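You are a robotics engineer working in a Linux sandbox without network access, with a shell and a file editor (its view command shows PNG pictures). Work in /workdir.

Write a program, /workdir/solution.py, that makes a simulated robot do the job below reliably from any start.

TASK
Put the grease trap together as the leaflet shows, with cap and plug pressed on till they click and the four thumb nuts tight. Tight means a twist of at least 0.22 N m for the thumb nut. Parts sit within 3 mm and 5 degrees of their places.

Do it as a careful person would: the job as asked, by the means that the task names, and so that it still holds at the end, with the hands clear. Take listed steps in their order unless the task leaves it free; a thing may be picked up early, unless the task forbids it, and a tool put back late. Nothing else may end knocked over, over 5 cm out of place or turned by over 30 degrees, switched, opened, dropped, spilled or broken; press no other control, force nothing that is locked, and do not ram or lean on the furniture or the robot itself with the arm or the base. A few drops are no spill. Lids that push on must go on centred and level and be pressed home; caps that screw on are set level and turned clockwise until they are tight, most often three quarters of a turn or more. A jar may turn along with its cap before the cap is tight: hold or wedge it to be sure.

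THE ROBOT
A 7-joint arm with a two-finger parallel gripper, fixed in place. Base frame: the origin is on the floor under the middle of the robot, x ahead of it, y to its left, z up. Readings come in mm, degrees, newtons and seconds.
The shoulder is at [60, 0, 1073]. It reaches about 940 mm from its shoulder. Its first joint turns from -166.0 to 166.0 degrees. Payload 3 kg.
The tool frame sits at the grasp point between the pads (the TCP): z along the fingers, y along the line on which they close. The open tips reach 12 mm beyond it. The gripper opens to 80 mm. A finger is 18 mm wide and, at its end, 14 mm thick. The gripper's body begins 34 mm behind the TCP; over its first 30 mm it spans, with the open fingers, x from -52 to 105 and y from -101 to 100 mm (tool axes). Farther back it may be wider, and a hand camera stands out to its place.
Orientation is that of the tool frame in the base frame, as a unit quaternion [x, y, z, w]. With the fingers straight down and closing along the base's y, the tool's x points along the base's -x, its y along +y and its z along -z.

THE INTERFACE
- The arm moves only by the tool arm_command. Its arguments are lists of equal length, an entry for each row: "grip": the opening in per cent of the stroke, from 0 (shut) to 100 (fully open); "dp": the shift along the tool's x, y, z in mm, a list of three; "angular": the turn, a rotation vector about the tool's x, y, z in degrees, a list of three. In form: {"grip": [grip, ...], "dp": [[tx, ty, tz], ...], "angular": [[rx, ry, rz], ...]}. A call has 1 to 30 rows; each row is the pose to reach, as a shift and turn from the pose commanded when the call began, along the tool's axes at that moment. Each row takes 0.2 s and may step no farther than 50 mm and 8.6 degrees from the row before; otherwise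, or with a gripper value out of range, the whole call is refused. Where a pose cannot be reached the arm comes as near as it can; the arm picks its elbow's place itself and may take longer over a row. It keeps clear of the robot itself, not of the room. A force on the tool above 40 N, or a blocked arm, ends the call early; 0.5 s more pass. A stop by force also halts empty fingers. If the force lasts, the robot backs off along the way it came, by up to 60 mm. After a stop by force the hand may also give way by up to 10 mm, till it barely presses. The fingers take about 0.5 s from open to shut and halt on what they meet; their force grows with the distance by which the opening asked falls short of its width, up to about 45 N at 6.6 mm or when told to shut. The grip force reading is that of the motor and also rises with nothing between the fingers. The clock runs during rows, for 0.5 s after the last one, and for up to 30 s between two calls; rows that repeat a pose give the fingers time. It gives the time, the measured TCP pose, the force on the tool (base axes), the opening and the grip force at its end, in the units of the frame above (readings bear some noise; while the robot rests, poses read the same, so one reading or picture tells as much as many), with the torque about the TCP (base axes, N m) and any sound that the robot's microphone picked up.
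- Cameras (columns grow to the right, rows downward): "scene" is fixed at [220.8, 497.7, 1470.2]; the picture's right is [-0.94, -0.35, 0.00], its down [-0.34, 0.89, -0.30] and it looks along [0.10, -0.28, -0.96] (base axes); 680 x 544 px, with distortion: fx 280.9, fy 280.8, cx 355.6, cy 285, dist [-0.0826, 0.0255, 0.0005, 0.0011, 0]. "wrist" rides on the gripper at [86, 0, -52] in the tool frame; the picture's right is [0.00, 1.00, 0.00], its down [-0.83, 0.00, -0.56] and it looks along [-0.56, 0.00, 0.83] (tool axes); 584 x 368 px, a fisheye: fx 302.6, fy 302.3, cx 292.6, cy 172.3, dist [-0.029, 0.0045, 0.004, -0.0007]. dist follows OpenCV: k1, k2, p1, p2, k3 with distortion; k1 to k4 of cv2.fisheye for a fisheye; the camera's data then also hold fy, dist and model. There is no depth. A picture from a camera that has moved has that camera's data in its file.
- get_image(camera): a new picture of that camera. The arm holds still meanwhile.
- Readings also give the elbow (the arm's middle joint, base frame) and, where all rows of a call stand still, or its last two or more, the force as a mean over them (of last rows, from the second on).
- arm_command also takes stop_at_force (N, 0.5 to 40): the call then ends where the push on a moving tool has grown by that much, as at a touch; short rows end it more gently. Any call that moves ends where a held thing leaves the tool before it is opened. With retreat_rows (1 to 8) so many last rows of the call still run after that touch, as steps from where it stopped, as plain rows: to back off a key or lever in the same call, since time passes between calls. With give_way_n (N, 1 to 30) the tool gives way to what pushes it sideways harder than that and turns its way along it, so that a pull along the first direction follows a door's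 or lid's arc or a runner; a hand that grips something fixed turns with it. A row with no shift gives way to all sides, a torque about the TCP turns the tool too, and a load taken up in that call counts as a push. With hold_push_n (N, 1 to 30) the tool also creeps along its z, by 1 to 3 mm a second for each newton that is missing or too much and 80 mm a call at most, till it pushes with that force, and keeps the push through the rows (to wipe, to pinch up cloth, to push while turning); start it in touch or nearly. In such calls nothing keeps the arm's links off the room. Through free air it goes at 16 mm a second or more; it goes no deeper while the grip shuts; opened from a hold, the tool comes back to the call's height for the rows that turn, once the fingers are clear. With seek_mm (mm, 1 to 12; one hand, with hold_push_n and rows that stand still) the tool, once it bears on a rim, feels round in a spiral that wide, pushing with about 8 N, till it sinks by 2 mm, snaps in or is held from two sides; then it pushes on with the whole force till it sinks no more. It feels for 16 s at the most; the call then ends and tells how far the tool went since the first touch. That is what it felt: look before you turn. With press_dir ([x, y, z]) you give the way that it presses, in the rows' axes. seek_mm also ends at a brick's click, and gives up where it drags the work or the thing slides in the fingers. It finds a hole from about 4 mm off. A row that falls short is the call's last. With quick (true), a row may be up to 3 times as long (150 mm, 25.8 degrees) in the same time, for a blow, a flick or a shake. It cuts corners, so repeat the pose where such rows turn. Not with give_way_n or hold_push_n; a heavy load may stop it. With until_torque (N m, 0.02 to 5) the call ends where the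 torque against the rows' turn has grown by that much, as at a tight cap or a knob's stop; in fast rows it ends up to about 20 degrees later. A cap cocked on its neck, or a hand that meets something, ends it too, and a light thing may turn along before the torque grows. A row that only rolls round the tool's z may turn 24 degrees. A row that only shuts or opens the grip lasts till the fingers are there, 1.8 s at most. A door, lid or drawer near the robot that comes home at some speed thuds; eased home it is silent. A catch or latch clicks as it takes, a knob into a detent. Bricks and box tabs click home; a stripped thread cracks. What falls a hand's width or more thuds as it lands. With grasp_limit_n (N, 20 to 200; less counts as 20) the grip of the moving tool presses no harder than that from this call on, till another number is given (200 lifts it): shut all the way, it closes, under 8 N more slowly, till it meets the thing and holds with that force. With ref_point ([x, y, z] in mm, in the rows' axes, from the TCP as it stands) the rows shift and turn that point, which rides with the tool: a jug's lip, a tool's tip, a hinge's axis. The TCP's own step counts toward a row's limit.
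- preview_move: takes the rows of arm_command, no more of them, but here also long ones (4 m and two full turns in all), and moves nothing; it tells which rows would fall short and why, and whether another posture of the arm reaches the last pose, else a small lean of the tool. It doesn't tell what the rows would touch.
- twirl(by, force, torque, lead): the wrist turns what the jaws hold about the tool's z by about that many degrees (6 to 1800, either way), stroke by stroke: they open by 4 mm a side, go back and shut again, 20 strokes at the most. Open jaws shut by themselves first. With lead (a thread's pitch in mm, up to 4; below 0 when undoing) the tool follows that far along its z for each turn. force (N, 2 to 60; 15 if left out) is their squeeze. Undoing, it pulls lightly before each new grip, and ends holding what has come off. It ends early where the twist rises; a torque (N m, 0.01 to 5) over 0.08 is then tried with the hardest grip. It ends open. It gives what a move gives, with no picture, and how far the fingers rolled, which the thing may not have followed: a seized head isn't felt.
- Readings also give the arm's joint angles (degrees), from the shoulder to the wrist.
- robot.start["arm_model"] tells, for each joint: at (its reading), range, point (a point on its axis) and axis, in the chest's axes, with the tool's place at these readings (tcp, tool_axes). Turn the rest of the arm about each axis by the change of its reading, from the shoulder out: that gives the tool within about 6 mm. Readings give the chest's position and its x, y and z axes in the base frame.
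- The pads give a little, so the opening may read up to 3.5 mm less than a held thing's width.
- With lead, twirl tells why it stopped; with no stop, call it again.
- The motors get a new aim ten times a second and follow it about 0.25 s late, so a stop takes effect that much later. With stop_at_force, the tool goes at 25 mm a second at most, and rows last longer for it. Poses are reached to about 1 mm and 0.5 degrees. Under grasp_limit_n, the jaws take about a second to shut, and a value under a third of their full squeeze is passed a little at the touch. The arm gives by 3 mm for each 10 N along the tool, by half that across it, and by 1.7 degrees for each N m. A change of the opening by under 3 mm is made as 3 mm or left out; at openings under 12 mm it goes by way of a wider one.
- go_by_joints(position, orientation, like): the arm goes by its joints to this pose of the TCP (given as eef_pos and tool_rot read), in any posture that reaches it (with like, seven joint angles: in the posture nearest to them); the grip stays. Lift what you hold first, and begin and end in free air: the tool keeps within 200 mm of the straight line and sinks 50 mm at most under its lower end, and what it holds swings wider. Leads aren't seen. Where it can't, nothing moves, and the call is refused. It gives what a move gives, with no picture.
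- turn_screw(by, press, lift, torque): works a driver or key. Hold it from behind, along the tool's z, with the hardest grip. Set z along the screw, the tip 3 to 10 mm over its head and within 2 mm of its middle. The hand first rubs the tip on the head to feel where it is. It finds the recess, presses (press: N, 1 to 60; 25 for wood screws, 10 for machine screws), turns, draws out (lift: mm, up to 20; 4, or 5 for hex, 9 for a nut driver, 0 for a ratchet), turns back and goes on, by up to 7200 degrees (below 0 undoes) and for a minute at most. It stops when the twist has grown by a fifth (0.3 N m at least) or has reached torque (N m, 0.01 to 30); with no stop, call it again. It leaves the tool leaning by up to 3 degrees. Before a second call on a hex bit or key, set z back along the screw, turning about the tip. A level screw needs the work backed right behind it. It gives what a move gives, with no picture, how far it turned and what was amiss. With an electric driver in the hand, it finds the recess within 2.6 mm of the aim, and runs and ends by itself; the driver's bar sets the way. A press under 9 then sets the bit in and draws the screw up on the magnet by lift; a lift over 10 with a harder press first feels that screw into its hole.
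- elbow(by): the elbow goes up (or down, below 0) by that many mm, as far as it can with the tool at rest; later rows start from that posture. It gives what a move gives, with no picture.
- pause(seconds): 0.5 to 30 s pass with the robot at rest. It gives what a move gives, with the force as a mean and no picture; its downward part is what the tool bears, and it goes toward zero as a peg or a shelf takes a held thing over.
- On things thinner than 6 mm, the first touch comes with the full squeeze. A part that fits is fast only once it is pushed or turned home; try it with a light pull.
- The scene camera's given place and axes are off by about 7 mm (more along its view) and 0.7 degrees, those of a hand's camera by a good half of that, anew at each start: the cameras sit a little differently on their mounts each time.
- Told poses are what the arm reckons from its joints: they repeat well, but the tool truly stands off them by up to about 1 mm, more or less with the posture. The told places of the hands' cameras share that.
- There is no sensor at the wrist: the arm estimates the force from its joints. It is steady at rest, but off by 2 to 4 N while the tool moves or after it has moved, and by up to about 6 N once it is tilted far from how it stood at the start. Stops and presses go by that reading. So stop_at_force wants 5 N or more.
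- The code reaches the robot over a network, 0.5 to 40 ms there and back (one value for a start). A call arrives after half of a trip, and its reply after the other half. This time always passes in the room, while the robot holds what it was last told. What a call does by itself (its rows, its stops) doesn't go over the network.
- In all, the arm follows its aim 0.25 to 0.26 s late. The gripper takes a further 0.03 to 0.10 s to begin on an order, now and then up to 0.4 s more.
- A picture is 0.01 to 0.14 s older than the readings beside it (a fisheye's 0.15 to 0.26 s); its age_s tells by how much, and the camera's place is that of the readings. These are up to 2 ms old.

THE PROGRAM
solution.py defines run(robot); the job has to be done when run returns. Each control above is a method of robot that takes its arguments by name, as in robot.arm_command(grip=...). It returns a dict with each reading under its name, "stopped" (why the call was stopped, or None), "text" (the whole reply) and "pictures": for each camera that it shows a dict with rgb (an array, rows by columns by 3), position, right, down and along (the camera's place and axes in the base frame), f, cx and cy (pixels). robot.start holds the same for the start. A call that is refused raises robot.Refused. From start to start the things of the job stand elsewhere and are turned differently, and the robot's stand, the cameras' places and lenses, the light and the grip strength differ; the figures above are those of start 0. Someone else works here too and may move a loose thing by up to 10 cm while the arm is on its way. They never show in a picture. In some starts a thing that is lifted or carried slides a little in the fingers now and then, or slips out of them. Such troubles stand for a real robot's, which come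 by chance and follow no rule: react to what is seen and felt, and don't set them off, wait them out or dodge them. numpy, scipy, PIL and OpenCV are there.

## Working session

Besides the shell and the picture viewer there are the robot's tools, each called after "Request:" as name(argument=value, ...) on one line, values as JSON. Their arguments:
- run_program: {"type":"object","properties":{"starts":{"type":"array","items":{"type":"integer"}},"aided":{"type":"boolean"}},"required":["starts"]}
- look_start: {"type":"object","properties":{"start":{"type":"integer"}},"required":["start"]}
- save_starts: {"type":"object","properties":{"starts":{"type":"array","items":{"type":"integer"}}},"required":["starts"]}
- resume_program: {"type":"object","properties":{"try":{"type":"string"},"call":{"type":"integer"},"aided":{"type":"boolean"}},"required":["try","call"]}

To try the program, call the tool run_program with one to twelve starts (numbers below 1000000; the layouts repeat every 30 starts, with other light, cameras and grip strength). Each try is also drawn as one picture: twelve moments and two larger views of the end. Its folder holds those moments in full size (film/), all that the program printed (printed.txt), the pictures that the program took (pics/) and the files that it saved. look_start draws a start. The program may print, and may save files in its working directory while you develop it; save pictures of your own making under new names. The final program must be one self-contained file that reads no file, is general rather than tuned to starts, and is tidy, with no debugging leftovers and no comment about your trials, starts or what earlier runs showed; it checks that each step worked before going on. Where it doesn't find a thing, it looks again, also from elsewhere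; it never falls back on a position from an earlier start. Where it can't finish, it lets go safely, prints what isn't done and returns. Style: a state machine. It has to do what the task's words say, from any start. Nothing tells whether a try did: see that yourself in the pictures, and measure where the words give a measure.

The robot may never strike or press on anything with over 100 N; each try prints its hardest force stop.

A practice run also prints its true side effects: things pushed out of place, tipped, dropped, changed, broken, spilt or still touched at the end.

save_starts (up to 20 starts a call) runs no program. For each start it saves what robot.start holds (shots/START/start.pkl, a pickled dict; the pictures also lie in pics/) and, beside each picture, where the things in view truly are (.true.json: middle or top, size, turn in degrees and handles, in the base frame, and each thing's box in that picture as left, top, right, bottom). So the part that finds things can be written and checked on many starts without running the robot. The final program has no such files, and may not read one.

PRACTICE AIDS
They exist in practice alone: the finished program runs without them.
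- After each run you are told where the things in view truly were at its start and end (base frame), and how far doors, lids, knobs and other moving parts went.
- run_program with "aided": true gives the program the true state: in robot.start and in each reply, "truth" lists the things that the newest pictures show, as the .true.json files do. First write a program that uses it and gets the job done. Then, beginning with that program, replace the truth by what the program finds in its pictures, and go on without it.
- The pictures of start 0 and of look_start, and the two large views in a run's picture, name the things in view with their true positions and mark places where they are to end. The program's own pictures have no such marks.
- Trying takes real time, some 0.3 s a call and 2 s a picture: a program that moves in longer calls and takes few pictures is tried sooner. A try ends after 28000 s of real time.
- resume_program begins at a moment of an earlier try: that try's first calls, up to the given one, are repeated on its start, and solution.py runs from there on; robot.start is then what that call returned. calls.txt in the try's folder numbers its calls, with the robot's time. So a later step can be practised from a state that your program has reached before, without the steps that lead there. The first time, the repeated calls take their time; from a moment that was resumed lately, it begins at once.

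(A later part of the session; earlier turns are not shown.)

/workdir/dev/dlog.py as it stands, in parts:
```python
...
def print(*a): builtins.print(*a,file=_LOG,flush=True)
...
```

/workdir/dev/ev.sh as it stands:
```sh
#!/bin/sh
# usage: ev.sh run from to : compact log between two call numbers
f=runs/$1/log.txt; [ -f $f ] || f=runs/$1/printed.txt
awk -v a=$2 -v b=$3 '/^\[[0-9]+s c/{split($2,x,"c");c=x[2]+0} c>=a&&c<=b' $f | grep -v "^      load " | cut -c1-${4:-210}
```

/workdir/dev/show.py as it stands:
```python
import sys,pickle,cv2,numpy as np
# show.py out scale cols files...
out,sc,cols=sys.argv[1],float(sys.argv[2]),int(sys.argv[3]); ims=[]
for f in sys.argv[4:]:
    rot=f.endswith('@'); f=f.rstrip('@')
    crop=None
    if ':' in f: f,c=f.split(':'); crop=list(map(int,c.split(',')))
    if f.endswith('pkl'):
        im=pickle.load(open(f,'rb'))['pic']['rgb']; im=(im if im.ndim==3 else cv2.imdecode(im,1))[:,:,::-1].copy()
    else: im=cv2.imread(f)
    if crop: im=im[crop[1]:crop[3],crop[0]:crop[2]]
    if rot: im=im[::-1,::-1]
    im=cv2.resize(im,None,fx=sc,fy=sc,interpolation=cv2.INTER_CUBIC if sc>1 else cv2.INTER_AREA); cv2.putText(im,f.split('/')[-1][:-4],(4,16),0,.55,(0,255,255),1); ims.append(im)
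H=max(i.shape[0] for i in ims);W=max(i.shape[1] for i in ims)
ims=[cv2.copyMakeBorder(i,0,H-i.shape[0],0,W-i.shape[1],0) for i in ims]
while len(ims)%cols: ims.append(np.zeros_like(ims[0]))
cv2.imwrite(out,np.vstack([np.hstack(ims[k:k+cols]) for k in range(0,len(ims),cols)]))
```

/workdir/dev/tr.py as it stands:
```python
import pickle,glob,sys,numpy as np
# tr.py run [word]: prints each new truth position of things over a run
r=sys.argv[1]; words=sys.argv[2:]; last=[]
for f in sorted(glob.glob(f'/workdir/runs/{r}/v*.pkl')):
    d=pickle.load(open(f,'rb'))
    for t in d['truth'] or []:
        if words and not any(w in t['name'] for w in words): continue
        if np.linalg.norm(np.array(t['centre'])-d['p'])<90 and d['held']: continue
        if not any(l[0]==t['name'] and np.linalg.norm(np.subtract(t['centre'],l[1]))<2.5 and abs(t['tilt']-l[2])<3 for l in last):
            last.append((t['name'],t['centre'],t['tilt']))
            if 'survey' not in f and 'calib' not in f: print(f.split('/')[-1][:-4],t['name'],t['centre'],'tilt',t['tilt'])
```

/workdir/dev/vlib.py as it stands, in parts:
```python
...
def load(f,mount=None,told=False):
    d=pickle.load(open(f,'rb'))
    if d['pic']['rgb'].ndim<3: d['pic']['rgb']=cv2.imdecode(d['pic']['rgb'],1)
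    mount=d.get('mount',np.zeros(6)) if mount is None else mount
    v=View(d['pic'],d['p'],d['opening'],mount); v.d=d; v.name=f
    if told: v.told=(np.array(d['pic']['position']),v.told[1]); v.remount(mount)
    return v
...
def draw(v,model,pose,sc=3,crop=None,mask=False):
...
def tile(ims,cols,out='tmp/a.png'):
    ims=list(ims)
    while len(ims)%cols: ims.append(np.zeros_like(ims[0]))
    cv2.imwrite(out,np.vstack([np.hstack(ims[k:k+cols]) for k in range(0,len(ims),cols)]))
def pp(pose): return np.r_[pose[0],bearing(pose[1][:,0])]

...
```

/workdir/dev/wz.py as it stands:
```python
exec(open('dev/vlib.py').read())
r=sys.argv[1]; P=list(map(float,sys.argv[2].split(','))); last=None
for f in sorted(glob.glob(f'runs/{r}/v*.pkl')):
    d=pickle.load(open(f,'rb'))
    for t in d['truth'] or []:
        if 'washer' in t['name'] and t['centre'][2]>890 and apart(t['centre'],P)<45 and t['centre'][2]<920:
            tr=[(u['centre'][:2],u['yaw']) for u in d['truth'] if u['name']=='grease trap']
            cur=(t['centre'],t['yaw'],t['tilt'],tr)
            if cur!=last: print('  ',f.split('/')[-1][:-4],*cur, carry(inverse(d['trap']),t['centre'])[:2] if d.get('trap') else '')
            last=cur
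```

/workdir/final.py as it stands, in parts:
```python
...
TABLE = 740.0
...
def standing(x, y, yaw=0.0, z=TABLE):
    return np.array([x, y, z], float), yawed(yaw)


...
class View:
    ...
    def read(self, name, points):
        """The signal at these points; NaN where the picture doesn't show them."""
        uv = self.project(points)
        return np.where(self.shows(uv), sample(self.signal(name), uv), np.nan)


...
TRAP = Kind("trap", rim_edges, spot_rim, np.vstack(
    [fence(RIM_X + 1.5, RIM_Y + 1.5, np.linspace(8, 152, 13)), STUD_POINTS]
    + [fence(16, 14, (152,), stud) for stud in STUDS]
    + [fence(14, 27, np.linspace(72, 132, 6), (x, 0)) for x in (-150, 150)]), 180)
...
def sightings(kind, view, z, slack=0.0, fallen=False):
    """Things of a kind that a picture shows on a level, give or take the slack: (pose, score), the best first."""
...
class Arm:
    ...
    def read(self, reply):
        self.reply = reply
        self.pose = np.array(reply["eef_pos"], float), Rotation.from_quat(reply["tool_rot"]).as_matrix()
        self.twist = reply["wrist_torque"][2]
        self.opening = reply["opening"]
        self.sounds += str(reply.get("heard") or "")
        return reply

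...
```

```bash
cd /workdir && cat > tmp/s136.py <<'E'
exec(open('dev/vlib.py').read())
ims=[]
for f in sorted(glob.glob('runs/027_start136/v00[1-5]*.pkl')):
    v=load(f,np.zeros(6))
    s=sightings(TRAP,v,TABLE,6.0)
    print(f,[(pp(p),round(sc,2)) for p,sc in s])
    ims.append(draw(v,rim_edges,s[0][0] if s else standing(530,460,-45),sc=1))
tile(ims,3)
E
python3 tmp/s136.py; python3 dev/wz.py 027_start137 424,352; grep -n "" runs/027_start137/log.txt | grep -v "      load" | tail -130 | cut -c1-200
```

```text
runs/027_start136/v001_survey.pkl [(array([ 38.37, 340.09, 744.51, 134.49]), 0.67)]
runs/027_start136/v002_survey.pkl [(array([ 95.85, 337.03, 741.36, 134.65]), 0.67), (array([432.71, 223.76, 747.61, 134.75]), 0.36)]
runs/027_start136/v003_survey.pkl []
runs/027_start136/v004_survey.pkl [(array([345.88, 294.42, 753.19, 134.92]), 0.38)]
runs/027_start136/v005_survey.pkl []
   v061_check [423.0, 352.0, 902.0] 156.0 0 [([437.0, 478.0], -46.0)] [ 79.91 -98.12]
   v076_check [424.0, 352.0, 902.0] 157.0 0 [([437.0, 478.0], -46.0)] [ 80.49 -98.26]
   v081_check [424.0, 351.0, 902.0] 157.0 0 [([437.0, 477.0], -46.0)] [ 81.67 -97.86]
   v093_check [433.0, 353.0, 909.0] 149.0 1 [([437.0, 477.0], -45.0)] [ 85.   -92.35]
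   v095_check [430.0, 344.0, 907.0] 98.0 0 [([437.0, 477.0], -46.0)] [ 90.16 -99.37]
   v097_check [431.0, 345.0, 907.0] 98.0 0 [([437.0, 478.0], -45.0)] [ 88.77 -97.18]
   v099_check [431.0, 344.0, 907.0] 98.0 0 [([437.0, 478.0], -45.0)] [  90.75 -100.33]
309:      noted
310:      noted
311:      fit_part confirm [279.6 307.7 740. ] tilt 0 [-0.   0.1  0.   0.   0.   1.6] sup 0.97 shown 1.00
312:[744s c344 753r] approach thumb nut at [279.6 307.7 740. ] tilt 0 pitch 0 roll 0 off 0 slant 0 swerve 0 aside False spin 10 room 12
313:    look v074_approach [279.3 307.3 813.3] spin 10 err [-0.3 -0.4  0.3] q3 18.3
314:      fit_part approach [278.5 307.7 740. ] tilt 0 [-0.9  0.6  0.   0.   0.  -1.4] sup 0.75 shown 1.00
315:      view sup 0.75
316:[756s c347 761r] take thumb nut 
317:[768s c351 770r] bring thumb nut held [-0.1  0.  23.2] open 35.0 F [-0.9 -0.1 -0.4]
318:    look v075_bring [450.4 605.5 958.1] spin 185 err [ 0.1 -0.1 -0.1] q3 27.6
319:      fit measure_held [ 1.9 -0.3  0.   0.   0.   0. ] sup 0.95 shown 1.00
320:      fit track_trap [ 0.9 -1.   0.   0.   0.  -0.1] sup 0.88 shown 0.38
321:      fit_part shows_seated [450.3 604.4 895.6] tilt 0 [-0.2  0.1 -1.4  0.   0.   0. ] sup 0.83 shown 0.67
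322:[777s c355 781r] insert thumb nut 
323:[780s c356 788r] screw thumb nut over 8.2 F [ 2.8  2.5 -0.6] xy [0.2 1.4]
337:[845s c382 986r] release thumb nut over 1.1 F [-0.5  0.6  0.3] xy [0.4 1.1]
338:[848s c385 991r] check thumb nut sounds 
339:    look v076_check [ 433.8  578.4 1010.5] spin 0 err [-0.4 -0.5  0.5] q3 -0.9
340:      fit track_trap [0.6 0.6 0.  0.  0.  0.1] sup 0.93 shown 0.38
341:      fit_part shows_seated [451.6 604.4 906.8] tilt 0 [0.3 0.5 0.8 0.  0.  0.7] sup 0.87 shown 1.00
342:[853s c387 994r] find thumb nut 
343:    look v077_find [ 156.1  393.3 1041.5] spin -0 err [-0.4 -0.5  1.5] q3 7.1
344:    look v078_find [ 240.7  445.1 1041.5] spin 99 err [-0.5 -0.   1.5] q3 -6.0
345:      noted thum(34,458)0.23
346:      noted thum(34,458)0.06
347:      fit_part confirm [172.9 463.  740. ] tilt 0 [-0.1 -0.1  0.   0.   0.  -0.8] sup 0.96 shown 1.00
348:[861s c391 1003r] approach thumb nut at [172.9 463.  740. ] tilt 0 pitch 0 roll 0 off 0 slant 0 swerve 0 aside False spin 60 room 12
349:    look v079_approach [172.1 461.8 813.7] spin 60 err [-0.8 -1.2  0.7] q3 -1.1
350:      fit_part approach [172.5 462.8 740. ] tilt 0 [-0.3 -0.3  0.   0.   0.  -0.1] sup 0.81 shown 1.00
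351:      view sup 0.81
352:[872s c394 1009r] take thumb nut 
353:[883s c398 1018r] bring thumb nut held [-0.9  0.  24.3] open 35.0 F [-0.2 -0.2 -0.5]
354:    look v080_bring [425.1 352.3 960.5] spin 185 err [-0.5 -0.9  1.2] q3 -13.1
355:      truth held [ 0.8 -0.  12.8] 1 thumb nut
356:      fit measure_held [ 0.7 -0.7  0.   0.   0.   0. ] sup 0.85 shown 1.00
357:      fit track_trap [-1.4 -2.   0.   0.   0.   0.1] sup 0.82 shown 0.38
358:      fit_part shows_seated [422.7 352.3 895.4] tilt 0 [-0.2  0.1 -1.6  0.   0.   0. ] sup 0.73 shown 0.71
359:[889s c401 1024r] insert thumb nut 
360:[893s c403 1035r] screw thumb nut over 8.6 F [ 0.9  0.6 -1.4] xy [0.1 0.3]
374:[958s c429 1234r] release thumb nut over 0.9 F [ 0.6 -0.3  0.8] xy [-0.3  0.7]
375:[963s c432 1245r] check thumb nut sounds 
376:    look v081_check [ 401.5  331.2 1010.1] spin -0 err [0.3 0.  0.1] q3 8.5
377:      fit track_trap [0.4 0.2 0.  0.  0.  0.3] sup 0.94 shown 0.85
378:      fit_part shows_seated [423.5 352.3 906.5] tilt 0 [-0.4  0.2  0.5  0.   0.  -5.6] sup 0.91 shown 1.00
379:[968s c434 1249r] find thumb nut 
380:    look v082_find [ 197.5  357.6 1040.2] spin -0 err [ 0.  -0.   0.2] q3 14.5
381:    look v083_find [ 288.   397.7 1040.7] spin 99 err [ 0.1 -0.1  0.7] q3 -1.3
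382:      noted thum(657,423)0.18
383:      noted
384:      fit_part confirm [222.7 422.2 740. ] tilt 0 [-0.2 -0.1  0.   0.   0.  -1.5] sup 0.96 shown 1.00
385:[975s c438 1258r] approach thumb nut at [222.7 422.2 740. ] tilt 0 pitch 0 roll 0 off 0 slant 0 swerve 0 aside False spin 0 room 12
386:    look v084_approach [222.8 422.5 813.7] spin -0 err [0.1 0.3 0.7] q3 8.3
387:      fit_part approach [222.2 422.1 740. ] tilt 0 [-0.5 -0.3  0.   0.   0.  -0.2] sup 0.80 shown 1.00
388:      view sup 0.80
389:[987s c441 1265r] take thumb nut 
390:[998s c445 1272r] bring thumb nut held [ 0.9  0.  23.5] open 35.0 F [-1.6  0.6 -0.9]
391:    look v085_bring [561.4 490.  959.1] spin 185 err [ 0.1 -0.2  0.6] q3 11.5
392:      truth held [ 0.5  0.5 12.4] 0 thumb nut
393:      fit measure_held [ 1.  -0.3  0.   0.   0.   0. ] sup 0.85 shown 1.00
394:      fit track_trap [ 1.1 -0.2  0.   0.   0.  -0.3] sup 0.63 shown 0.51
395:      fit_part shows_seated [562.6 489.4 895.3] tilt 0 [ 0.   0.1 -1.7  0.   0.   0. ] sup 0.70 shown 0.71
396:[1007s c449 1281r] insert thumb nut 
397:[1010s c450 1286r] screw thumb nut over 7.8 F [0.1 0.2 0.9] xy [-0.3  1.1]
411:[1076s c476 1486r] release thumb nut over 0.4 F [-0.8  2.3 -0.6] xy [-0.6  0.5]
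412:[1079s c479 1492r] check thumb nut sounds 
413:    look v086_check [ 540.7  467.2 1009.8] spin 0 err [-0.4 -1.2 -0.2] q3 -17.5
414:      fit track_trap [0.5 0.3 0.  0.  0.  0.3] sup 0.81 shown 0.42
415:      fit_part shows_seated [563.5 489.9 906.4] tilt 0 [ 0.1  0.5  0.4  0.   0.  -5.2] sup 0.86 shown 1.00
416:[1084s c481 1495r] find thumb nut 
417:    look v087_find [ 259.7  333.2 1040.1] spin 0 err [-0.1 -2.8  0.1] q3 -10.0
418:    look v088_find [ 355.7  360.  1040. ] spin 99 err [-0.1 -0.4  0. ] q3 -0.7
419:      noted thum(612,430)0.21
420:      noted
421:      fit_part confirm [295.3 396.  740. ] tilt 0 [-0.4  0.6  0.   0.   0.   0.7] sup 0.92 shown 1.00
422:[1094s c488 1507r] approach thumb nut at [295.3 396.  740. ] tilt 0 pitch 8 roll 0 off 0 slant 1 swerve 0 aside False spin -10 room 10
423:    look v089_approach [291.6 391.5 813. ] spin -10 err [-0.  -0.3  0. ] q3 9.6
424:      fit_part approach [295.7 395.9 740. ] tilt 0 [ 0.2 -0.4  0.   0.   0.   0.3] sup 0.80 shown 1.00
425:      view sup 0.80
426:[1108s c491 1516r] take thumb nut 
427:[1120s c495 1529r] bring thumb nut held [ 3.3  0.  22.7] open 34.2 F [-0.2  0.6 -0.6]
428:    look v090_bring [310.7 463.2 958.1] spin 185 err [-0.7 -0.2  0.2] q3 16.8
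429:      truth held [ 0.2  0.4 12.8] 1 thumb nut
430:      fit measure_held [ 0.7 -0.6  0.   0.   0.   0. ] sup 0.95 shown 1.00
431:      fit track_trap [-2.1  0.7  0.   0.   0.  -0.2] sup 0.87 shown 0.51
432:      fit_part shows_seated [311.1 466.1 895.9] tilt 0 [ 0.4  0.5 -1.1  0.   0.   0. ] sup 0.64 shown 0.92
433:[1130s c499 1542r] insert thumb nut 
434:[1132s c500 1552r] screw thumb nut over 7.5 F [0.8 1.  0.6] xy [0.1 0.4]
448:[1200s c526 1771r] release thumb nut over 1.0 F [-0.2  1.2 -0.7] xy [0.2 0.7]
449:[1203s c529 1775r] check thumb nut sounds 
450:    look v091_check [ 296.4  439.5 1010. ] spin 0 err [ 0.2 -0.   0. ] q3 2.0
451:      fit track_trap [0.1 0.9 0.  0.  0.  0.1] sup 0.85 shown 0.92
452:      fit_part shows_seated [311.3 466.7 906.8] tilt 0 [-0.   0.5  0.8  0.   0.  -1.6] sup 0.83 shown 1.00
453:[1212s c534 1780r] tighten thumb nut 
454:    look v092_tighten [ 434.4  580.6 1009.7] spin -0 err [ 0.5 -0.1 -0.3] q3 0.9
455:      fit track_trap [1.2 0.1 0.  0.  0.  0. ] sup 0.82 shown 0.38
456:      fit_part shows_seated [451.2 604.5 906.6] tilt 0 [ 0.5 -0.3  0.6  0.   0.   1.1] sup 0.87 shown 1.00
461:      >> 1257.5 [451.2 605.4 928.5] [-0.6 -0.8  0.3] open 34.2 ['stopped in row 7: the torque grew by the amount asked; the commanded pose is now the measured one']
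466:[1265s c556 1936r] check thumb nut sounds 
467:    look v093_check [ 434.8  579.4 1010.1] spin -0 err [ 0.  -0.5  0.1] q3 1.2
468:      fit track_trap [ 0.2 -0.4  0.   0.   0.   0. ] sup 0.84 shown 0.38
469:      fit_part shows_seated [450.9 604.1 905.3] tilt 0 [  0.4  -0.4  -0.7   0.    0.  -16. ] sup 0.90 shown 1.00
470:[1270s c561 1953r] tighten thumb nut 
471:    look v094_tighten [ 402.8  331.7 1009.5] spin 0 err [-0.4  0.1 -0.5] q3 -3.0
472:      fit track_trap [-1.4 -1.3  0.   0.   0.   0.1] sup 0.86 shown 0.85
473:      fit_part shows_seated [423.1 352.4 906.8] tilt 0 [ 0.1  0.   0.8  0.   0.  -0.5] sup 0.87 shown 1.00
501:      >> 1329.5 [423.1 352.3 929.8] [1.5 0.4 0.4] open 34.2 ['stopped in row 14: the torque grew by the amount asked; the commanded pose is now the measured one']
506:[1335s c603 2224r] check thumb nut sounds 
507:    look v095_check [ 401.2  331.  1009.5] spin 0 err [-0.3 -0.6 -0.5] q3 -12.9
508:      fit track_trap [ 0.2 -0.3  0.   0.   0.  -0. ] sup 0.86 shown 0.85
509:      fit_part shows_seated [423.3 352.3 905.1] tilt 0 [ 0.1  0.4 -0.9  0.   0.   6. ] sup 0.84 shown 1.00
510:[1338s c605 2226r] tighten thumb nut 
511:    look v096_tighten [ 539.5  471.2 1009.7] spin 0 err [-0.9  0.8 -0.3] q3 -13.9
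512:      fit track_trap [ 1.4 -0.3  0.   0.   0.  -0.1] sup 0.86 shown 0.41
513:      fit_part shows_seated [563.2 490.  906.1] tilt 0 [ 0.4  0.4  0.1  0.   0.  -5.7] sup 0.89 shown 1.00
523:[1384s c625 2381r] check thumb nut sounds 
524:    look v097_check [ 540.3  469.4 1010.6] spin 0 err [-0.8  0.3  0.6] q3 -16.6
525:      fit track_trap [0.  0.7 0.  0.  0.  0.4] sup 0.85 shown 0.41
526:      fit_part shows_seated [563.2 490.7 905.6] tilt 0 [  0.5  -0.3  -0.4   0.    0.  -14.3] sup 0.86 shown 1.00
527:[1387s c627 2383r] tighten thumb nut 
528:    look v098_tighten [ 295.9  436.2 1010.1] spin 0 err [-0.9 -0.6  0.1] q3 -6.8
529:      fit track_trap [-1.6  1.5  0.   0.   0.  -0.2] sup 0.86 shown 0.93
530:      fit_part shows_seated [311.1 466.2 907. ] tilt 0 [-0.   0.6  1.   0.   0.  -2.8] sup 0.84 shown 1.00
534:      >> 1426.9 [310.2 466.6 928.4] [-2.4 -0.4  0.9] open 35.0 ['stopped in row 29: the torque grew by the amount asked; the commanded pose is now the measured one']
539:[1432s c645 2508r] check thumb nut sounds 
540:    look v099_check [ 297.2  439.3 1009.8] spin 1 err [ 0.5  0.  -0.2] q3 17.5
541:      fit track_trap [-0.3 -0.4  0.   0.   0.   0.2] sup 0.86 shown 0.92
542:      fit_part shows_seated [310.5 465.4 905.9] tilt 0 [-0.1  0.3 -0.1  0.   0.  -6.3] sup 0.88 shown 1.00
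543:[1435s c647 2511r] finish  
544:The grease trap is together.
545:SUMMARY 2512 r 1436.4 s  left 0
```

View /workdir/tmp/a.png

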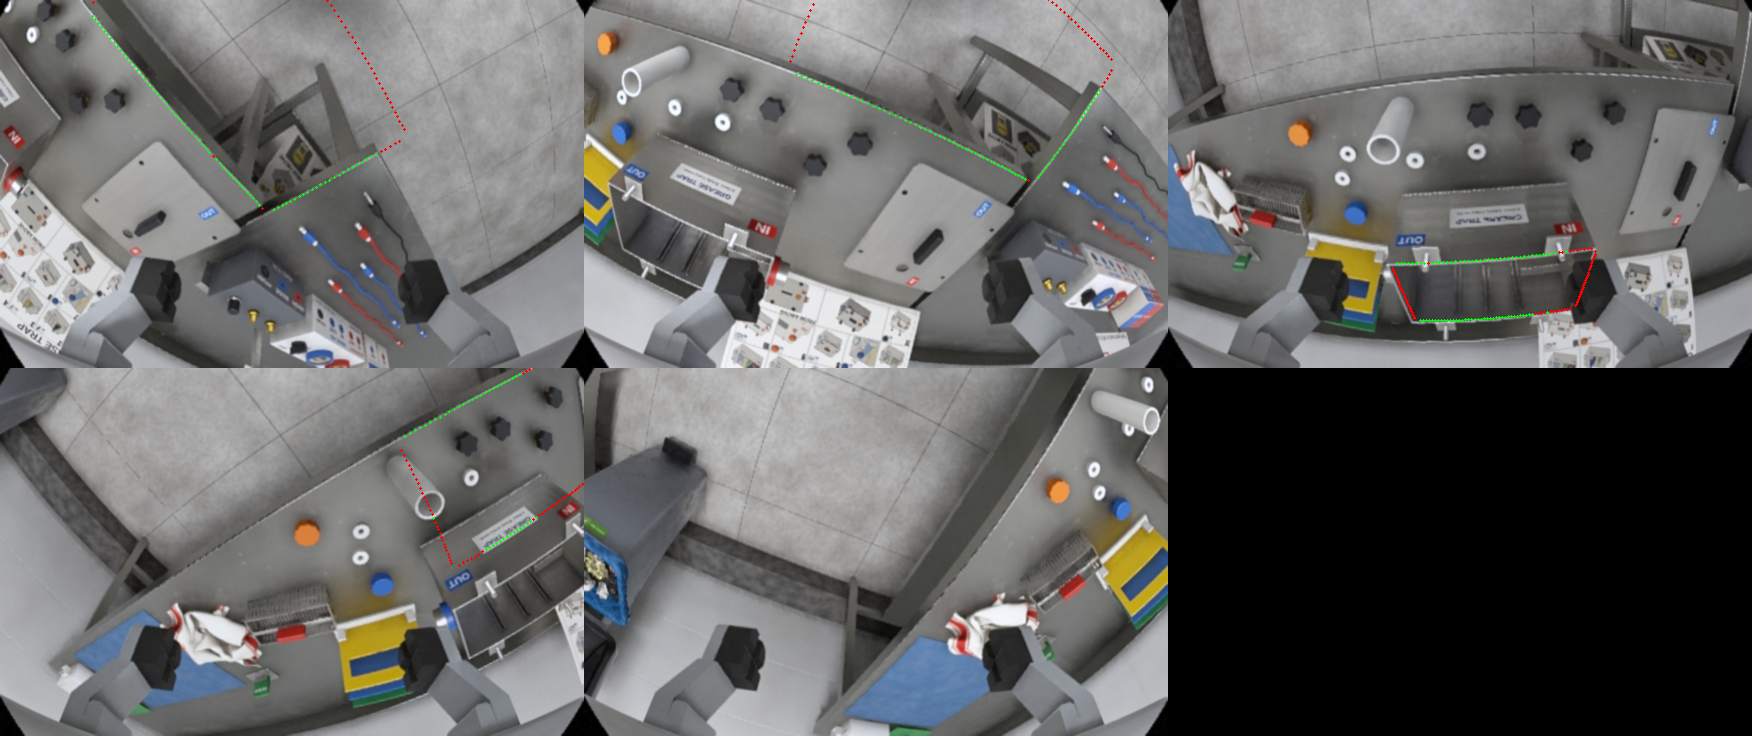

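```bash
cd /workdir && sed -n '453,540p' runs/027_start137/log.txt | cut -c1-170 | grep -v "fit \|fit_part\|look"; grep -n "" runs/027_start137/calls.txt | sed -n '535,558p' | cut -c1-200
```

```text
[1212s c534 1780r] tighten thumb nut 
      load 0.09 turned 1890 step 5 t 1236.3 F [ -2.7 -11.    1.3] open 34.2 d [ 0.4 -3.  -0. ] da -0.1
      load 0.00 turned 2030 step 5 t 1242.7 F [-4.2 -5.1  1.3] open 34.2 d [-1.7 -0.1 -0.8] da -0.0
      load 0.02 turned 2030 step 22 t 1247.4 F [-0.6 -0.3 -0.8] open 48.3 d [ 0.  -0.3 -0.7] da -0.0
      load 0.07 turned 2170 step 5 t 1255.1 F [ 0.3 -4.3 -0.1] open 35.0 d [-0.2 -1.5 -0.9] da 0.2
      >> 1257.5 [451.2 605.4 928.5] [-0.6 -0.8  0.3] open 34.2 ['stopped in row 7: the torque grew by the amount asked; the commanded pose is now the measured one']
      load -0.28 turned 2200 step 5 t 1257.5 F [-0.6 -0.8  0.3] open 34.2 d [ 0.1  0.4 -0.7] da 0.0
      load 0.59 turned 2203 step 3 t 1258.5 F [ 0.5 -0.5  0. ] open 34.2 d [ 0.1  0.1 -0.7] da 1.9
      load 0.28 turned 2206 step 3 t 1260.2 F [ 0.7 -0.6 -2.4] open 34.6 d [ 0.1 -0.1 -0.6] da 1.1
      load 0.57 turned 2209 step 3 t 1261.1 F [ 0.9  0.2 -3.9] open 34.6 d [ 0.2 -0.  -0.4] da 1.4
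[1265s c556 1936r] check thumb nut sounds 
[1270s c561 1953r] tighten thumb nut 
      load 0.06 turned 1890 step 5 t 1290.8 F [ 1.5  0.2 -0.3] open 34.6 d [ 0.2 -0.4  0.2] da -0.1
      load 0.26 turned 2030 step 5 t 1297.9 F [ 1.4 -0.1  0.5] open 34.6 d [ 0.2 -0.1 -0.3] da 0.2
      load 0.05 turned 2030 step 22 t 1302.3 F [-0.3 -0.4 -0.9] open 47.5 d [-0.   0.4 -0.2] da 0.0
      load 0.27 turned 2033 step 3 t 1304.2 F [ 0.3 -0.8  0. ] open 34.2 d [ 0.3  0.  -0.2] da 0.4
      load 0.15 turned 2036 step 3 t 1305.1 F [-0.1 -1.2 -0.3] open 34.2 d [ 0.4  0.  -0.2] da 0.3
      load 0.13 turned 2039 step 3 t 1306.0 F [ 2.9 -1.   0. ] open 34.2 d [ 0.3  0.1 -0.2] da 0.2
      load 0.03 turned 2042 step 3 t 1307.0 F [ 2.7 -1.1  0.1] open 34.2 d [ 0.2 -0.  -0.2] da 0.0
      load -0.02 turned 2045 step 3 t 1307.9 F [ 1.4 -0.1  0.6] open 34.2 d [ 0.3 -0.  -0.3] da -0.2
      load -0.06 turned 2048 step 3 t 1308.8 F [ 2.9 -0.2  0.6] open 34.2 d [ 0.3 -0.4 -0.1] da -0.2
      load 0.15 turned 2051 step 3 t 1309.8 F [ 3.6 -0.1 -0.3] open 34.2 d [ 0.2 -0.5 -0.1] da -0.0
      load 0.13 turned 2054 step 3 t 1310.7 F [ 3.8 -1.5  0.7] open 34.2 d [ 0.2 -0.4 -0.1] da 0.1
      load 0.03 turned 2057 step 3 t 1311.7 F [ 4.2 -0.9  0.1] open 34.2 d [ 0.2 -0.4 -0.1] da 0.1
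      load -0.06 turned 2060 step 3 t 1312.6 F [ 4.2 -1.3 -0.1] open 34.2 d [ 0.2 -0.3 -0.1] da -0.3
      load 0.26 turned 2063 step 3 t 1313.5 F [ 3.8 -1.7 -0.4] open 34.2 d [ 0.2 -0.4 -0.1] da 0.3
      load 0.14 turned 2066 step 3 t 1314.5 F [ 4.4 -1.1  0. ] open 34.2 d [ 0.2 -0.5 -0.1] da 0.2
      load 0.14 turned 2069 step 3 t 1315.4 F [ 4.2 -1.  -1.3] open 34.2 d [ 0.2 -0.5 -0.1] da 0.2
      load 0.09 turned 2072 step 3 t 1316.4 F [ 3.9 -3.4 -1.5] open 34.2 d [ 0.2 -0.4 -0.1] da 0.1
      load -0.06 turned 2075 step 3 t 1317.3 F [ 3.4 -4.1  0.6] open 34.2 d [ 0.1 -0.4 -0.1] da -0.2
      load -0.07 turned 2078 step 3 t 1318.2 F [ 2.7 -3.5  0.6] open 34.2 d [ 0.1 -0.4 -0.2] da -0.0
      load -0.13 turned 2081 step 3 t 1319.2 F [ 2.6 -3.6  0.5] open 34.2 d [ 0.2 -0.4 -0.2] da -0.3
      load 0.16 turned 2084 step 3 t 1320.1 F [ 3.  -4.9  0.5] open 34.2 d [ 0.2 -0.5 -0.2] da 0.3
      load 0.10 turned 2087 step 3 t 1321.1 F [ 3.1 -5.2  0.9] open 34.2 d [ 0.1 -0.3 -0.5] da 0.2
      load -0.03 turned 2090 step 3 t 1322.0 F [ 2.6 -4.7  1. ] open 34.2 d [ 0.2 -0.3 -0.5] da -0.3
      load 0.26 turned 2093 step 3 t 1323.0 F [ 2.4 -4.6  0.8] open 34.2 d [ 0.  -0.3 -0.5] da 0.3
      load 0.29 turned 2096 step 3 t 1323.9 F [ 2.8 -4.4  0.4] open 34.2 d [ 0.1 -0.3 -0.5] da 0.5
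      load 0.24 turned 2099 step 3 t 1324.8 F [ 2.  -4.1  0.3] open 34.2 d [ 0.1 -0.3 -0.5] da 0.0
      load 0.24 turned 2102 step 3 t 1325.8 F [ 3.3 -3.9 -0.5] open 34.2 d [ 0.  -0.3 -0.5] da 0.0
      >> 1329.5 [423.1 352.3 929.8] [1.5 0.4 0.4] open 34.2 ['stopped in row 14: the torque grew by the amount asked; the commanded pose is now the measured one']
      load -0.03 turned 2165 step 5 t 1329.5 F [1.5 0.4 0.4] open 34.2 d [ 0.   0.5 -0.5] da 0.0
      load 0.84 turned 2168 step 3 t 1330.4 F [4.  2.4 0.3] open 34.2 d [ 0.2  0.6 -0.5] da 1.9
      load 0.73 turned 2171 step 3 t 1331.3 F [3.8 2.5 0. ] open 34.6 d [ 0.1  0.7 -0.4] da 1.8
      load 0.66 turned 2174 step 3 t 1332.3 F [3.3 2.5 0.6] open 35.0 d [ 0.2  1.2 -0.4] da 1.7
[1335s c603 2224r] check thumb nut sounds 
[1338s c605 2226r] tighten thumb nut 
      load 0.04 turned 1890 step 5 t 1357.5 F [ 3.9  2.7 -1.1] open 34.2 d [0.4 1.9 0.3] da 0.4
      load 0.01 turned 2030 step 5 t 1363.9 F [ 6.1  1.6 -1.1] open 34.2 d [ 0.9 -0.3 -0.2] da 0.1
      load 0.03 turned 2030 step 22 t 1368.6 F [ 0.7 -0.3 -0.2] open 48.3 d [-0.9  0.6 -0.3] da 0.5
      load 0.23 turned 2170 step 5 t 1376.8 F [5.6 4.8 0.4] open 34.6 d [ 0.4  1.9 -0.6] da 0.8
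      load 0.13 turned 2173 step 3 t 1377.8 F [4.5 3.4 0.3] open 34.6 d [ 0.5  2.  -0.5] da 0.8
      load 0.17 turned 2176 step 3 t 1378.7 F [4.1 2.8 0.8] open 34.2 d [ 0.3  1.2 -0.3] da 0.8
      load 0.50 turned 2179 step 3 t 1379.6 F [ 1.8 -0.3  0.4] open 34.2 d [ 0.2  0.9 -0.2] da 0.8
      load 0.47 turned 2182 step 3 t 1380.6 F [ 2.3 -0.5  0.8] open 34.2 d [ 0.2  1.  -0.2] da 1.2
      load 0.32 turned 2185 step 3 t 1381.5 F [4.8 1.3 0.5] open 34.2 d [ 0.2  0.9 -0.2] da 1.4
[1384s c625 2381r] check thumb nut sounds 
[1387s c627 2383r] tighten thumb nut 
      load 0.09 turned 1890 step 5 t 1407.6 F [3.1 9.3 0.1] open 35.0 d [-1.   2.2  0.4] da 0.5
      load 0.07 turned 2030 step 5 t 1414.0 F [ 3.7 -0.6 -1.1] open 35.0 d [ 1.3 -0.7  0. ] da 0.1
      load -0.02 turned 2030 step 22 t 1418.2 F [ 0.6  0.6 -0.4] open 47.9 d [-1.  -0.5 -0.1] da 0.2
      >> 1426.9 [310.2 466.6 928.4] [-2.4 -0.4  0.9] open 35.0 ['stopped in row 29: the torque grew by the amount asked; the commanded pose is now the measured one']
      load -0.07 turned 2168 step 5 t 1426.9 F [-2.4 -0.4  0.9] open 35.0 d [-0.7  0.9 -0.5] da 0.0
      load 0.41 turned 2171 step 3 t 1427.8 F [-0.5  5.3  0.1] open 35.0 d [-0.7  0.8 -0.5] da 1.3
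      load 0.67 turned 2174 step 3 t 1428.7 F [ 0.7  3.2 -0.7] open 35.0 d [-0.7  0.7 -0.5] da 1.4
      load 0.53 turned 2177 step 3 t 1429.7 F [ 0.4  2.9 -0.2] open 35.0 d [-0.6  0.4 -0.5] da 1.8
[1432s c645 2508r] check thumb nut sounds 
535:535 1213.9 s get_image
536:536 1220.7 s arm_command
537:537 1221.8 s arm_command
538:538 1222.8 s arm_command
539:539 1224.3 s go_by_joints
540:540 1225.6 s arm_command
541:541 1228.1 s arm_command
542:542 1229.6 s arm_command
543:543 1236.3 s arm_command
544:544 1242.7 s arm_command
545:545 1244.0 s arm_command
546:546 1247.4 s arm_command
547:547 1248.3 s arm_command
548:548 1255.1 s arm_command
549:549 1257.5 s arm_command
550:550 1258.5 s arm_command
551:551 1260.2 s arm_command
552:552 1261.1 s arm_command
553:553 1261.9 s arm_command
554:554 1263.6 s arm_command
555:555 1264.7 s arm_command
556:556 1266.2 s arm_command
557:557 1267.0 s arm_command
558:558 1268.6 s go_by_joints
```

```bash
cd /workdir && sh dev/ev.sh 027_start130 25 75; python3 dev/tr.py 027_start130 plate | head -20
```

```text
[48s c32 135r] find screen plate 
    look v013_find [ 754.7  337.5 1039.9] spin -0 err [-0.5  0.  -0.1] q3 -10.1
    look v014_find [ 779.4  282.1 1040.2] spin 94 err [0.  0.  0.2] q3 2.8
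      noted weir(849,241)0.03 scum(743,399)0.03 wash(840,137)0.08 scum(964,145)0.16 scum(1038,71)0.15
      noted wash(405,332)0.70 thum(297,405)0.88 dip(638,170)1.11 thum(706,496)0.03 weir(721,345)0.20 thum(633,323)0.15
      fit_part confirm [857.9 389.3 748. ] tilt 0 [ 0.3  0.2  0.   0.   0.  -0. ] sup 0.76 shown 1.00
[72s c36 154r] approach screen plate at [857.9 389.3 748. ] tilt 0 pitch 16 roll 6 off -45 slant 0 swerve 0 aside False spin -45 room 5
    look v015_approach [814.5 402.3 928.9] spin -45 err [-0.2  0.1 -0.1] q3 -16.4
      fit_part approach [857.6 389.  748. ] tilt 0 [0.2 0.4 0.  0.  0.  0.2] sup 0.77 shown 0.98
      view sup 0.84
[88s c39 162r] take screen plate 
[100s c43 173r] bring screen plate held [ -7.8   0.  138.8] open 4.0 F [-1.1  1.4 -0.8]
    look v016_bring [ 482.8  515.2 1066.6] spin -5 err [-0.7 -0.3  0.3] q3 -6.3
      truth held [ 1.1 -0.2 68.8] 1 screen plate
      fit measure_held [ 0.6  0.2 -2.   0.1 -1.8  0.1] sup 1.00 shown 0.40
      fit track_trap [ 0.3 -0.4  0.   0.   0.  -0. ] sup 0.91 shown 0.81
[104s c46 179r] insert screen plate 
      >> 123.1 [483.2 515.1 892.4] [-0.9  0.2 -1.6] open 4.0 ['the tool went since the first touch: [2.0, 2.0, -79.7]']
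[123s c50 200r] release screen plate over 12.4 F [-0.9  0.2 -1.6] xy [ 2.8 -1.4]
[126s c53 203r] check screen plate sounds 
    look v017_check [ 496.3  524.3 1010. ] spin 0 err [ 0.  -0.4  0. ] q3 -4.2
      fit track_trap [-0.2  0.5  0.   0.   0.   0. ] sup 0.90 shown 0.93
      fit_part shows_seated [516.5 547.7 749.5] tilt 0 [ 0.2 -0.9  1.5  0.   0.   0.1] sup 0.50 shown 1.00
[128s c55 205r] find weir plate 
    look v018_find [ 770.6  289.3 1038.4] spin -0 err [-0.  -0.7 -1.6] q3 -11.4
    look v019_find [ 797.5  230.9 1038.7] spin 95 err [ 0.3 -0.5 -1.3] q3 -1.4
      noted scum(972,124)0.32 scum(1041,56)0.32
      noted wash(402,332)1.09 thum(346,475)0.99 wash(619,257)0.70 wash(631,95)0.70 dip(638,171)1.44 thum(558,179)0.21
      fit_part confirm [835.1 317.1 748. ] tilt 0 [ 0.2 -0.1  0.   0.   0.   0. ] sup 0.99 shown 1.00
[135s c59 214r] approach weir plate at [835.1 317.1 748. ] tilt 0 pitch 4 roll 0 off -45 slant 0 swerve 0 aside False spin -40 room 11
    look v020_approach [791.4 328.9 927.8] spin -40 err [-0.4 -0.6 -1.2] q3 -14.5
      fit_part approach [835.  316.8 748. ] tilt 0 [-0.  -0.2  0.   0.   0.   0. ] sup 0.94 shown 1.00
      view sup 0.87
[150s c62 223r] take weir plate 
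[161s c66 234r] bring weir plate held [-36.    0.  132.7] open 4.0 F [-1.5  0.4 -0.5]
      >> 163.9 [ 521.4  478.9 1066.9] [-0.2  0.7 -0.1] open 0.0 ['stopped in row 12: the held thing left the tool; the commanded pose is now the measured one']
[164s c67 237r] lost weir plate at [ 521.4  478.9 1066.9] local [  6.3 -45.4 326.9]
[166s c69 239r] check weir plate sounds 
    look v021_check [ 532.1  490.1 1009.9] spin -0 err [-0.2  0.3 -0.1] q3 -3.4
      truth screen plate [516.0, 548.0, 818.0] tilt 0 local [-45.9   0.1  78. ]
      truth weir plate [556.0, 505.0, 918.0] tilt 42 local [ 12.7  -2.6 178. ]
      truth scum plate [846.0, 355.0, 818.0] tilt 2 local [324.7  93.6  78. ]
      fit track_trap [-0.2 -0.7  0.   0.   0.   0. ] sup 0.83 shown 0.89
      fit_part shows_seated [552.  510.6 746.7] tilt 0 [-0.7  0.  -1.3  0.   0.  -0. ] sup 0.06 shown 1.00
    look v022_check [ 573.5  490.2 1009.8] spin 92 err [-0.6 -0.1 -0.2] q3 10.8
      truth screen plate [516.0, 548.0, 817.0] tilt 0 local [-45.7   0.8  77. ]
      truth weir plate [578.0, 485.0, 815.0] tilt 17 local [42.7 -0.8 75. ]
      truth scum plate [846.0, 355.0, 818.0] tilt 2 local [325.   94.1  78. ]
      fit track_trap [-0.1  0.4  0.   0.   0.  -0.2] sup 0.85 shown 0.60
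      fit_part shows_seated [552.2 511.  746.7] tilt 0 [-0.7  0.1 -1.3  0.   0.   0.1] sup 0.03 shown 1.00
    look v023_check [ 523.3  518.4 1010.1] spin -62 err [-0.3 -0.3  0.1] q3 -11.3
      truth screen plate [516.0, 548.0, 817.0] tilt 0 local [-45.6   0.3  77. ]
      truth weir plate [578.0, 485.0, 815.0] tilt 17 local [42.8 -1.1 75. ]
      truth scum plate [846.0, 355.0, 818.0] tilt 2 local [324.9  94.6  78. ]
      fit track_trap [-0.2  0.1  0.   0.   0.   0.2] sup 0.98 shown 0.67
      fit_part shows_seated [552.4 511.3 750.8] tilt 0 [-0.5 -0.   2.8  0.   0.   0.2] sup 0.29 shown 1.00
[177s c75 249r] retake weir plate 
    look v024_retake [ 532.   490.3 1040. ] spin -0 err [0.1 0.2 0. ] q3 -5.0
      truth screen plate [516.0, 548.0, 817.0] tilt 0 local [-45.4   0.2  77. ]
      truth weir plate [578.0, 485.0, 815.0] tilt 17 local [43.  -1.3 75. ]
      truth scum plate [846.0, 355.0, 818.0] tilt 2 local [325.3  93.6  78. ]
    look v025_retake [ 574.2  490.8 1039.7] spin 92 err [-0.1 -0.1 -0.3] q3 8.8
      truth screen plate [516.0, 548.0, 817.0] tilt 0 local [-45.4   0.2  77. ]
      truth weir plate [578.0, 485.0, 815.0] tilt 17 local [43.  -1.3 75. ]
      truth scum plate [846.0, 355.0, 818.0] tilt 2 local [325.3  93.6  78. ]
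      fit_part retake [555.9 511.4 752.3] tilt 2 [ 2.1 -2.5  4.3 -1.2 -1.2  3.5] sup 0.14 shown 1.00
      fit_part retake [555.5 510.3 754.1] tilt 2 [ 1.  -3.  -4.9 -1.8 -1.7  1.9] sup 0.13 shown 1.00
      fit_part retake [554.6 505.8 775. ] tilt 3 [-2.9 -5.5  5.  -2.7 -0.4 -0.8] sup 0.17 shown 1.00
      fit_part retake [555.3 506.9 782.3] tilt 3 [-1.6 -5.2  1.3 -2.6 -1.4 -0.7] sup 0.14 shown 1.00
      fit_part retake [555.2 506.8 792.3] tilt 3 [-1.7 -5.2  0.3 -2.5 -1.2 -0.6] sup 0.14 shown 1.00
      fit_part retake [554.1 506.8 803.6] tilt 2 [-2.5 -4.4  0.6 -2.2 -1.1 -1. ] sup 0.14 shown 1.00
      fit_part retake [553.2 506.1 812.2] tilt 2 [-3.6 -4.3 -1.8 -1.9  0.6 -0.8] sup 0.12 shown 1.00
      fit_part retake [551.3 505.9 826.8] tilt 2 [-5.  -3.1  1.8 -1.2  2.  -1.1] sup 0.08 shown 1.00
      fit_part retake [551.2 507.6 835.2] tilt 1 [-3.9 -1.8 -0.8 -0.6  1.  -0.7] sup 0.05 shown 1.00
      fit_part retake [551.8 512.4 848.6] tilt 1 [-0.1  1.1  1.6  0.4  1.2  0.8] sup 0.06 shown 0.99
      fit_part retake [558.8 515.5 854.8] tilt 5 [ 7.  -1.8 -3.2 -0.1 -5.  -0.4] sup 0.11 shown 0.93
      fit_part retake [554.7 514.3 869.9] tilt 0 [3.2 0.4 0.9 0.1 0.2 1.2] sup 0.09 shown 0.89
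      fit_part retake [553.8 511.8 881.6] tilt 0 [ 0.9 -0.7  1.6  0.   0.1  0.6] sup 0.09 shown 0.82
      fit_part retake [552.4 510.9 890.2] tilt 1 [-0.7 -0.4 -0.8 -0.5  0.4 -0.5] sup 0.08 shown 0.78
      fit_part retake [551.6 508.6 899.9] tilt 2 [-3.  -1.4 -2.1 -0.2  1.8 -1.3] sup 0.09 shown 0.69
      fit_part retake [555.1 514.4 913.9] tilt 1 [ 3.6  0.2  0.9 -0.1 -1.5  0.6] sup 0.12 shown 0.58
      fit_part retake [553.8 513.1 924.1] tilt 0 [ 1.8  0.2  0.1 -0.2 -0.3  0.8] sup 0.03 shown 0.51
      noted weir(721,345)0.05
      noted wash(405,333)1.49 thum(297,405)1.21 thum(346,475)1.19 thum(608,814)0.29
v017_check screen plate [517.0, 549.0, 818.0] tilt 0
v021_check weir plate [556.0, 505.0, 918.0] tilt 42
v022_check weir plate [578.0, 485.0, 815.0] tilt 17
v098_draw_out weir plate [574.0, 485.0, 814.0] tilt 19
v100_check weir plate [568.0, 489.0, 814.0] tilt 21
v100_check scum plate [631.0, 438.0, 824.0] tilt 90
```

```bash
cd /workdir && python3 dev/show.py tmp/a.png 1.3 2 runs/027_start130/v021_check.pkl runs/027_start130/v022_check.pkl runs/027_start130/v024_retake.pkl runs/027_start130/v025_retake.pkl; ls tmp/*.py | tail -20; ls dev; head -c 600 runs/026_start132/printed.txt
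```

```text
tmp/c_old.py
tmp/s136.py
tmp/solution_023.py
tmp/t.py
c1.py
crop.py
dlib.py
dlog.py
drum.py
e1.py
e2.py
e3.py
e4.py
e5.py
e6.py
e7.py
ed.py
ev.sh
f1.py
f2.py
f3.py
f4.py
g1.py
g2.py
g3.py
g4.py
g5.py
g6.py
g7.py
g8.py
k.py
k2.py
l1.py
lint.py
mk.sh
n1.py
n2.py
n3.py
n4.py
n5.py
n6.py
p1.py
p2.py
p3.py
p4.py
p5.py
p6.py
p7.py
p8.py
show.py
t1.py
tl.py
tr.py
vlib.py
w1.py
w2.py
w3.py
wy.py
wz.py
x1.py
x10.py
x2.py
x3.py
x4.py
x5.py
x6.py
x7.py
x8.py
xlib.py
983.5 47.9 [0.26, 0.06, 0.08]
p0 [([517.0, 452.0, 908.0], 0, -50.0), ([645.0, 456.0, 909.0], 0, 37.0)]
p1 [([517.0, 452.0, 908.0], 0, -50.0), ([645.0, 456.0, 910.0], 0, 37.0)]
p2 [([517.0, 452.0, 908.0], 0, -50.0), ([645.0, 456.0, 911.0], 0, 37.0)]
p3 [([517.0, 452.0, 908.0], 0, -50.0), ([645.0, 456.0, 912.0], 0, 37.0)]
p4 [([517.0, 452.0, 908.0], 0, -50.0), ([645.0, 456.0, 912.0], 0, 37.0)]
p5 [([517.0, 452.0, 908.0], 0, -50.0), ([645.0, 456.0, 913.0], 0, 37.0)]
p6 [([517.0, 452.0, 908.0], 0, -50.0), ([645.0, 456.0, 914.0], 0, 37.0)]
p7 [([517.0, 452.0, 908.0], 0, -50.0), ([645.0, 456.0, 915.
```

View /workdir/tmp/a.png

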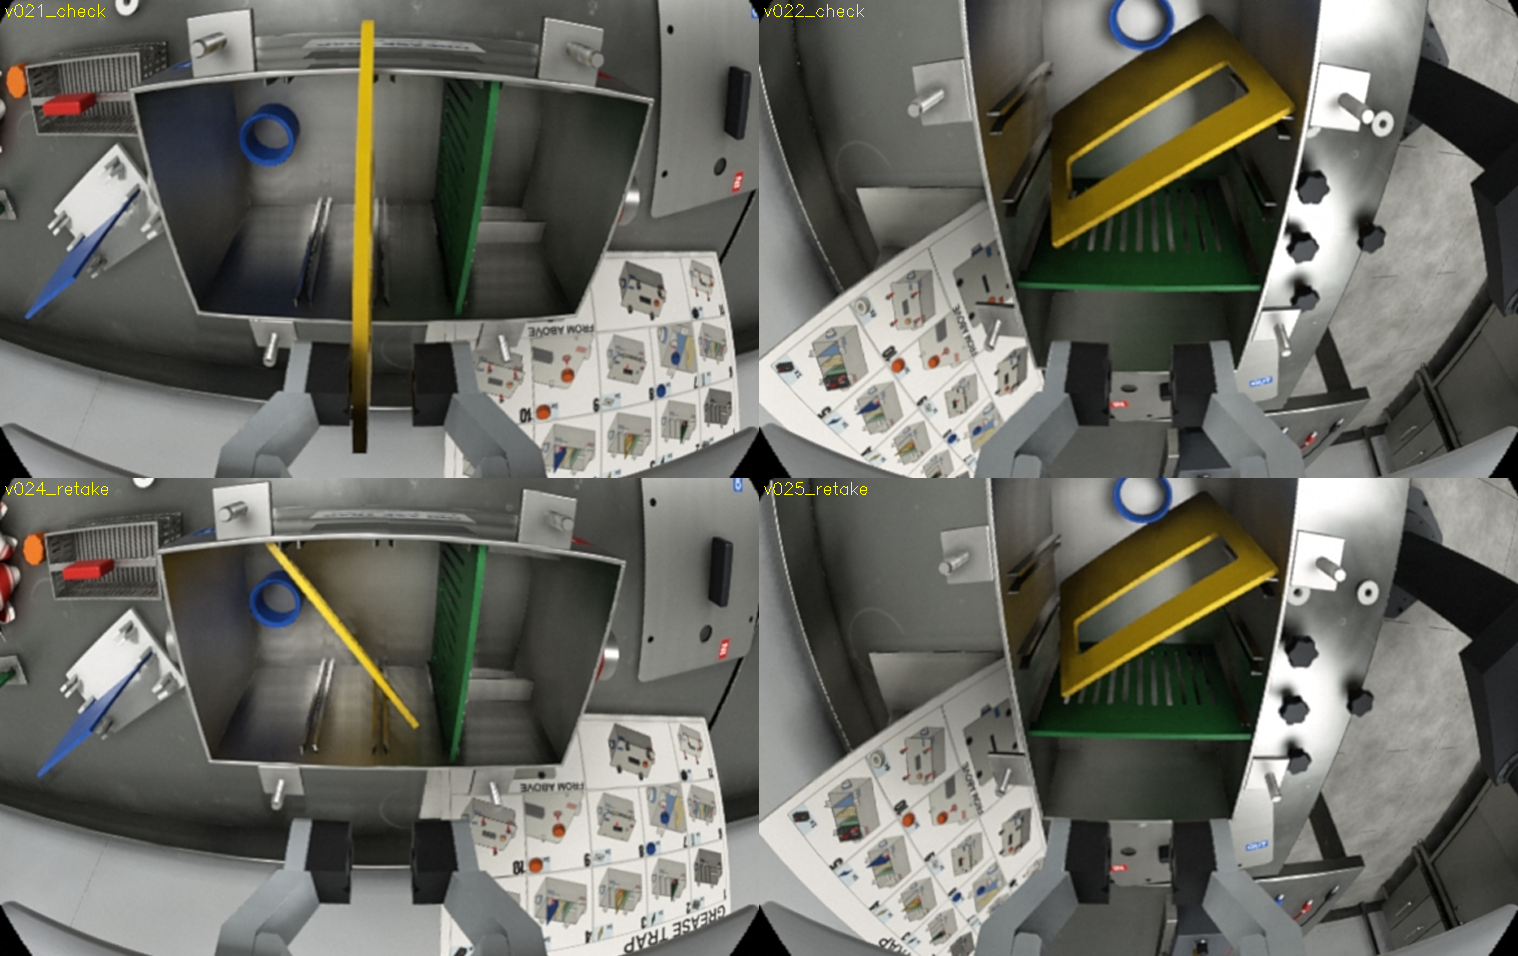

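```bash
cd /workdir && cat > dev/probe_t.py <<'E'
import numpy as np
VARIANT='A'
def run(robot):
    def seen(tag,cam='scene'):
        o=robot.get_image(camera=cam)
        print(tag,o['time_s'],[(t['name'].split()[-1],t['centre'],t['tilt'],t['yaw']) for t in o['truth'] if any(w in t['name'] for w in ('washer','lid','grease'))])
    def roll(angles,grip=0.0,**k):
        o=robot.arm_command(grip=[grip]*len(angles),dp=[[0,0,0]]*len(angles),angular=[[0,0,float(a)] for a in angles],**k)
        print('  roll',angles[-1],o['time_s'],o['stopped'],o['eef_pos'],o['ft_force'],o['wrist_torque'],o['opening'],o.get('heard'))
        return o
    seen('start')
    if VARIANT=='A':
        roll(list(np.arange(5,61,5)),until_torque=0.5)
        seen('stop')
        for k in range(3):
            roll([3,3]); seen('step')
    roll([0],grip=60.0)
    seen('open')
    robot.arm_command(grip=[60.0]*3,dp=[[0,0,-25],[0,0,-50],[0,0,-80]],angular=[[0,0,0]]*3)
    seen('up'); seen('up','wrist')
E
cp dev/probe_t.py solution.py
```

```text
(no output)
```

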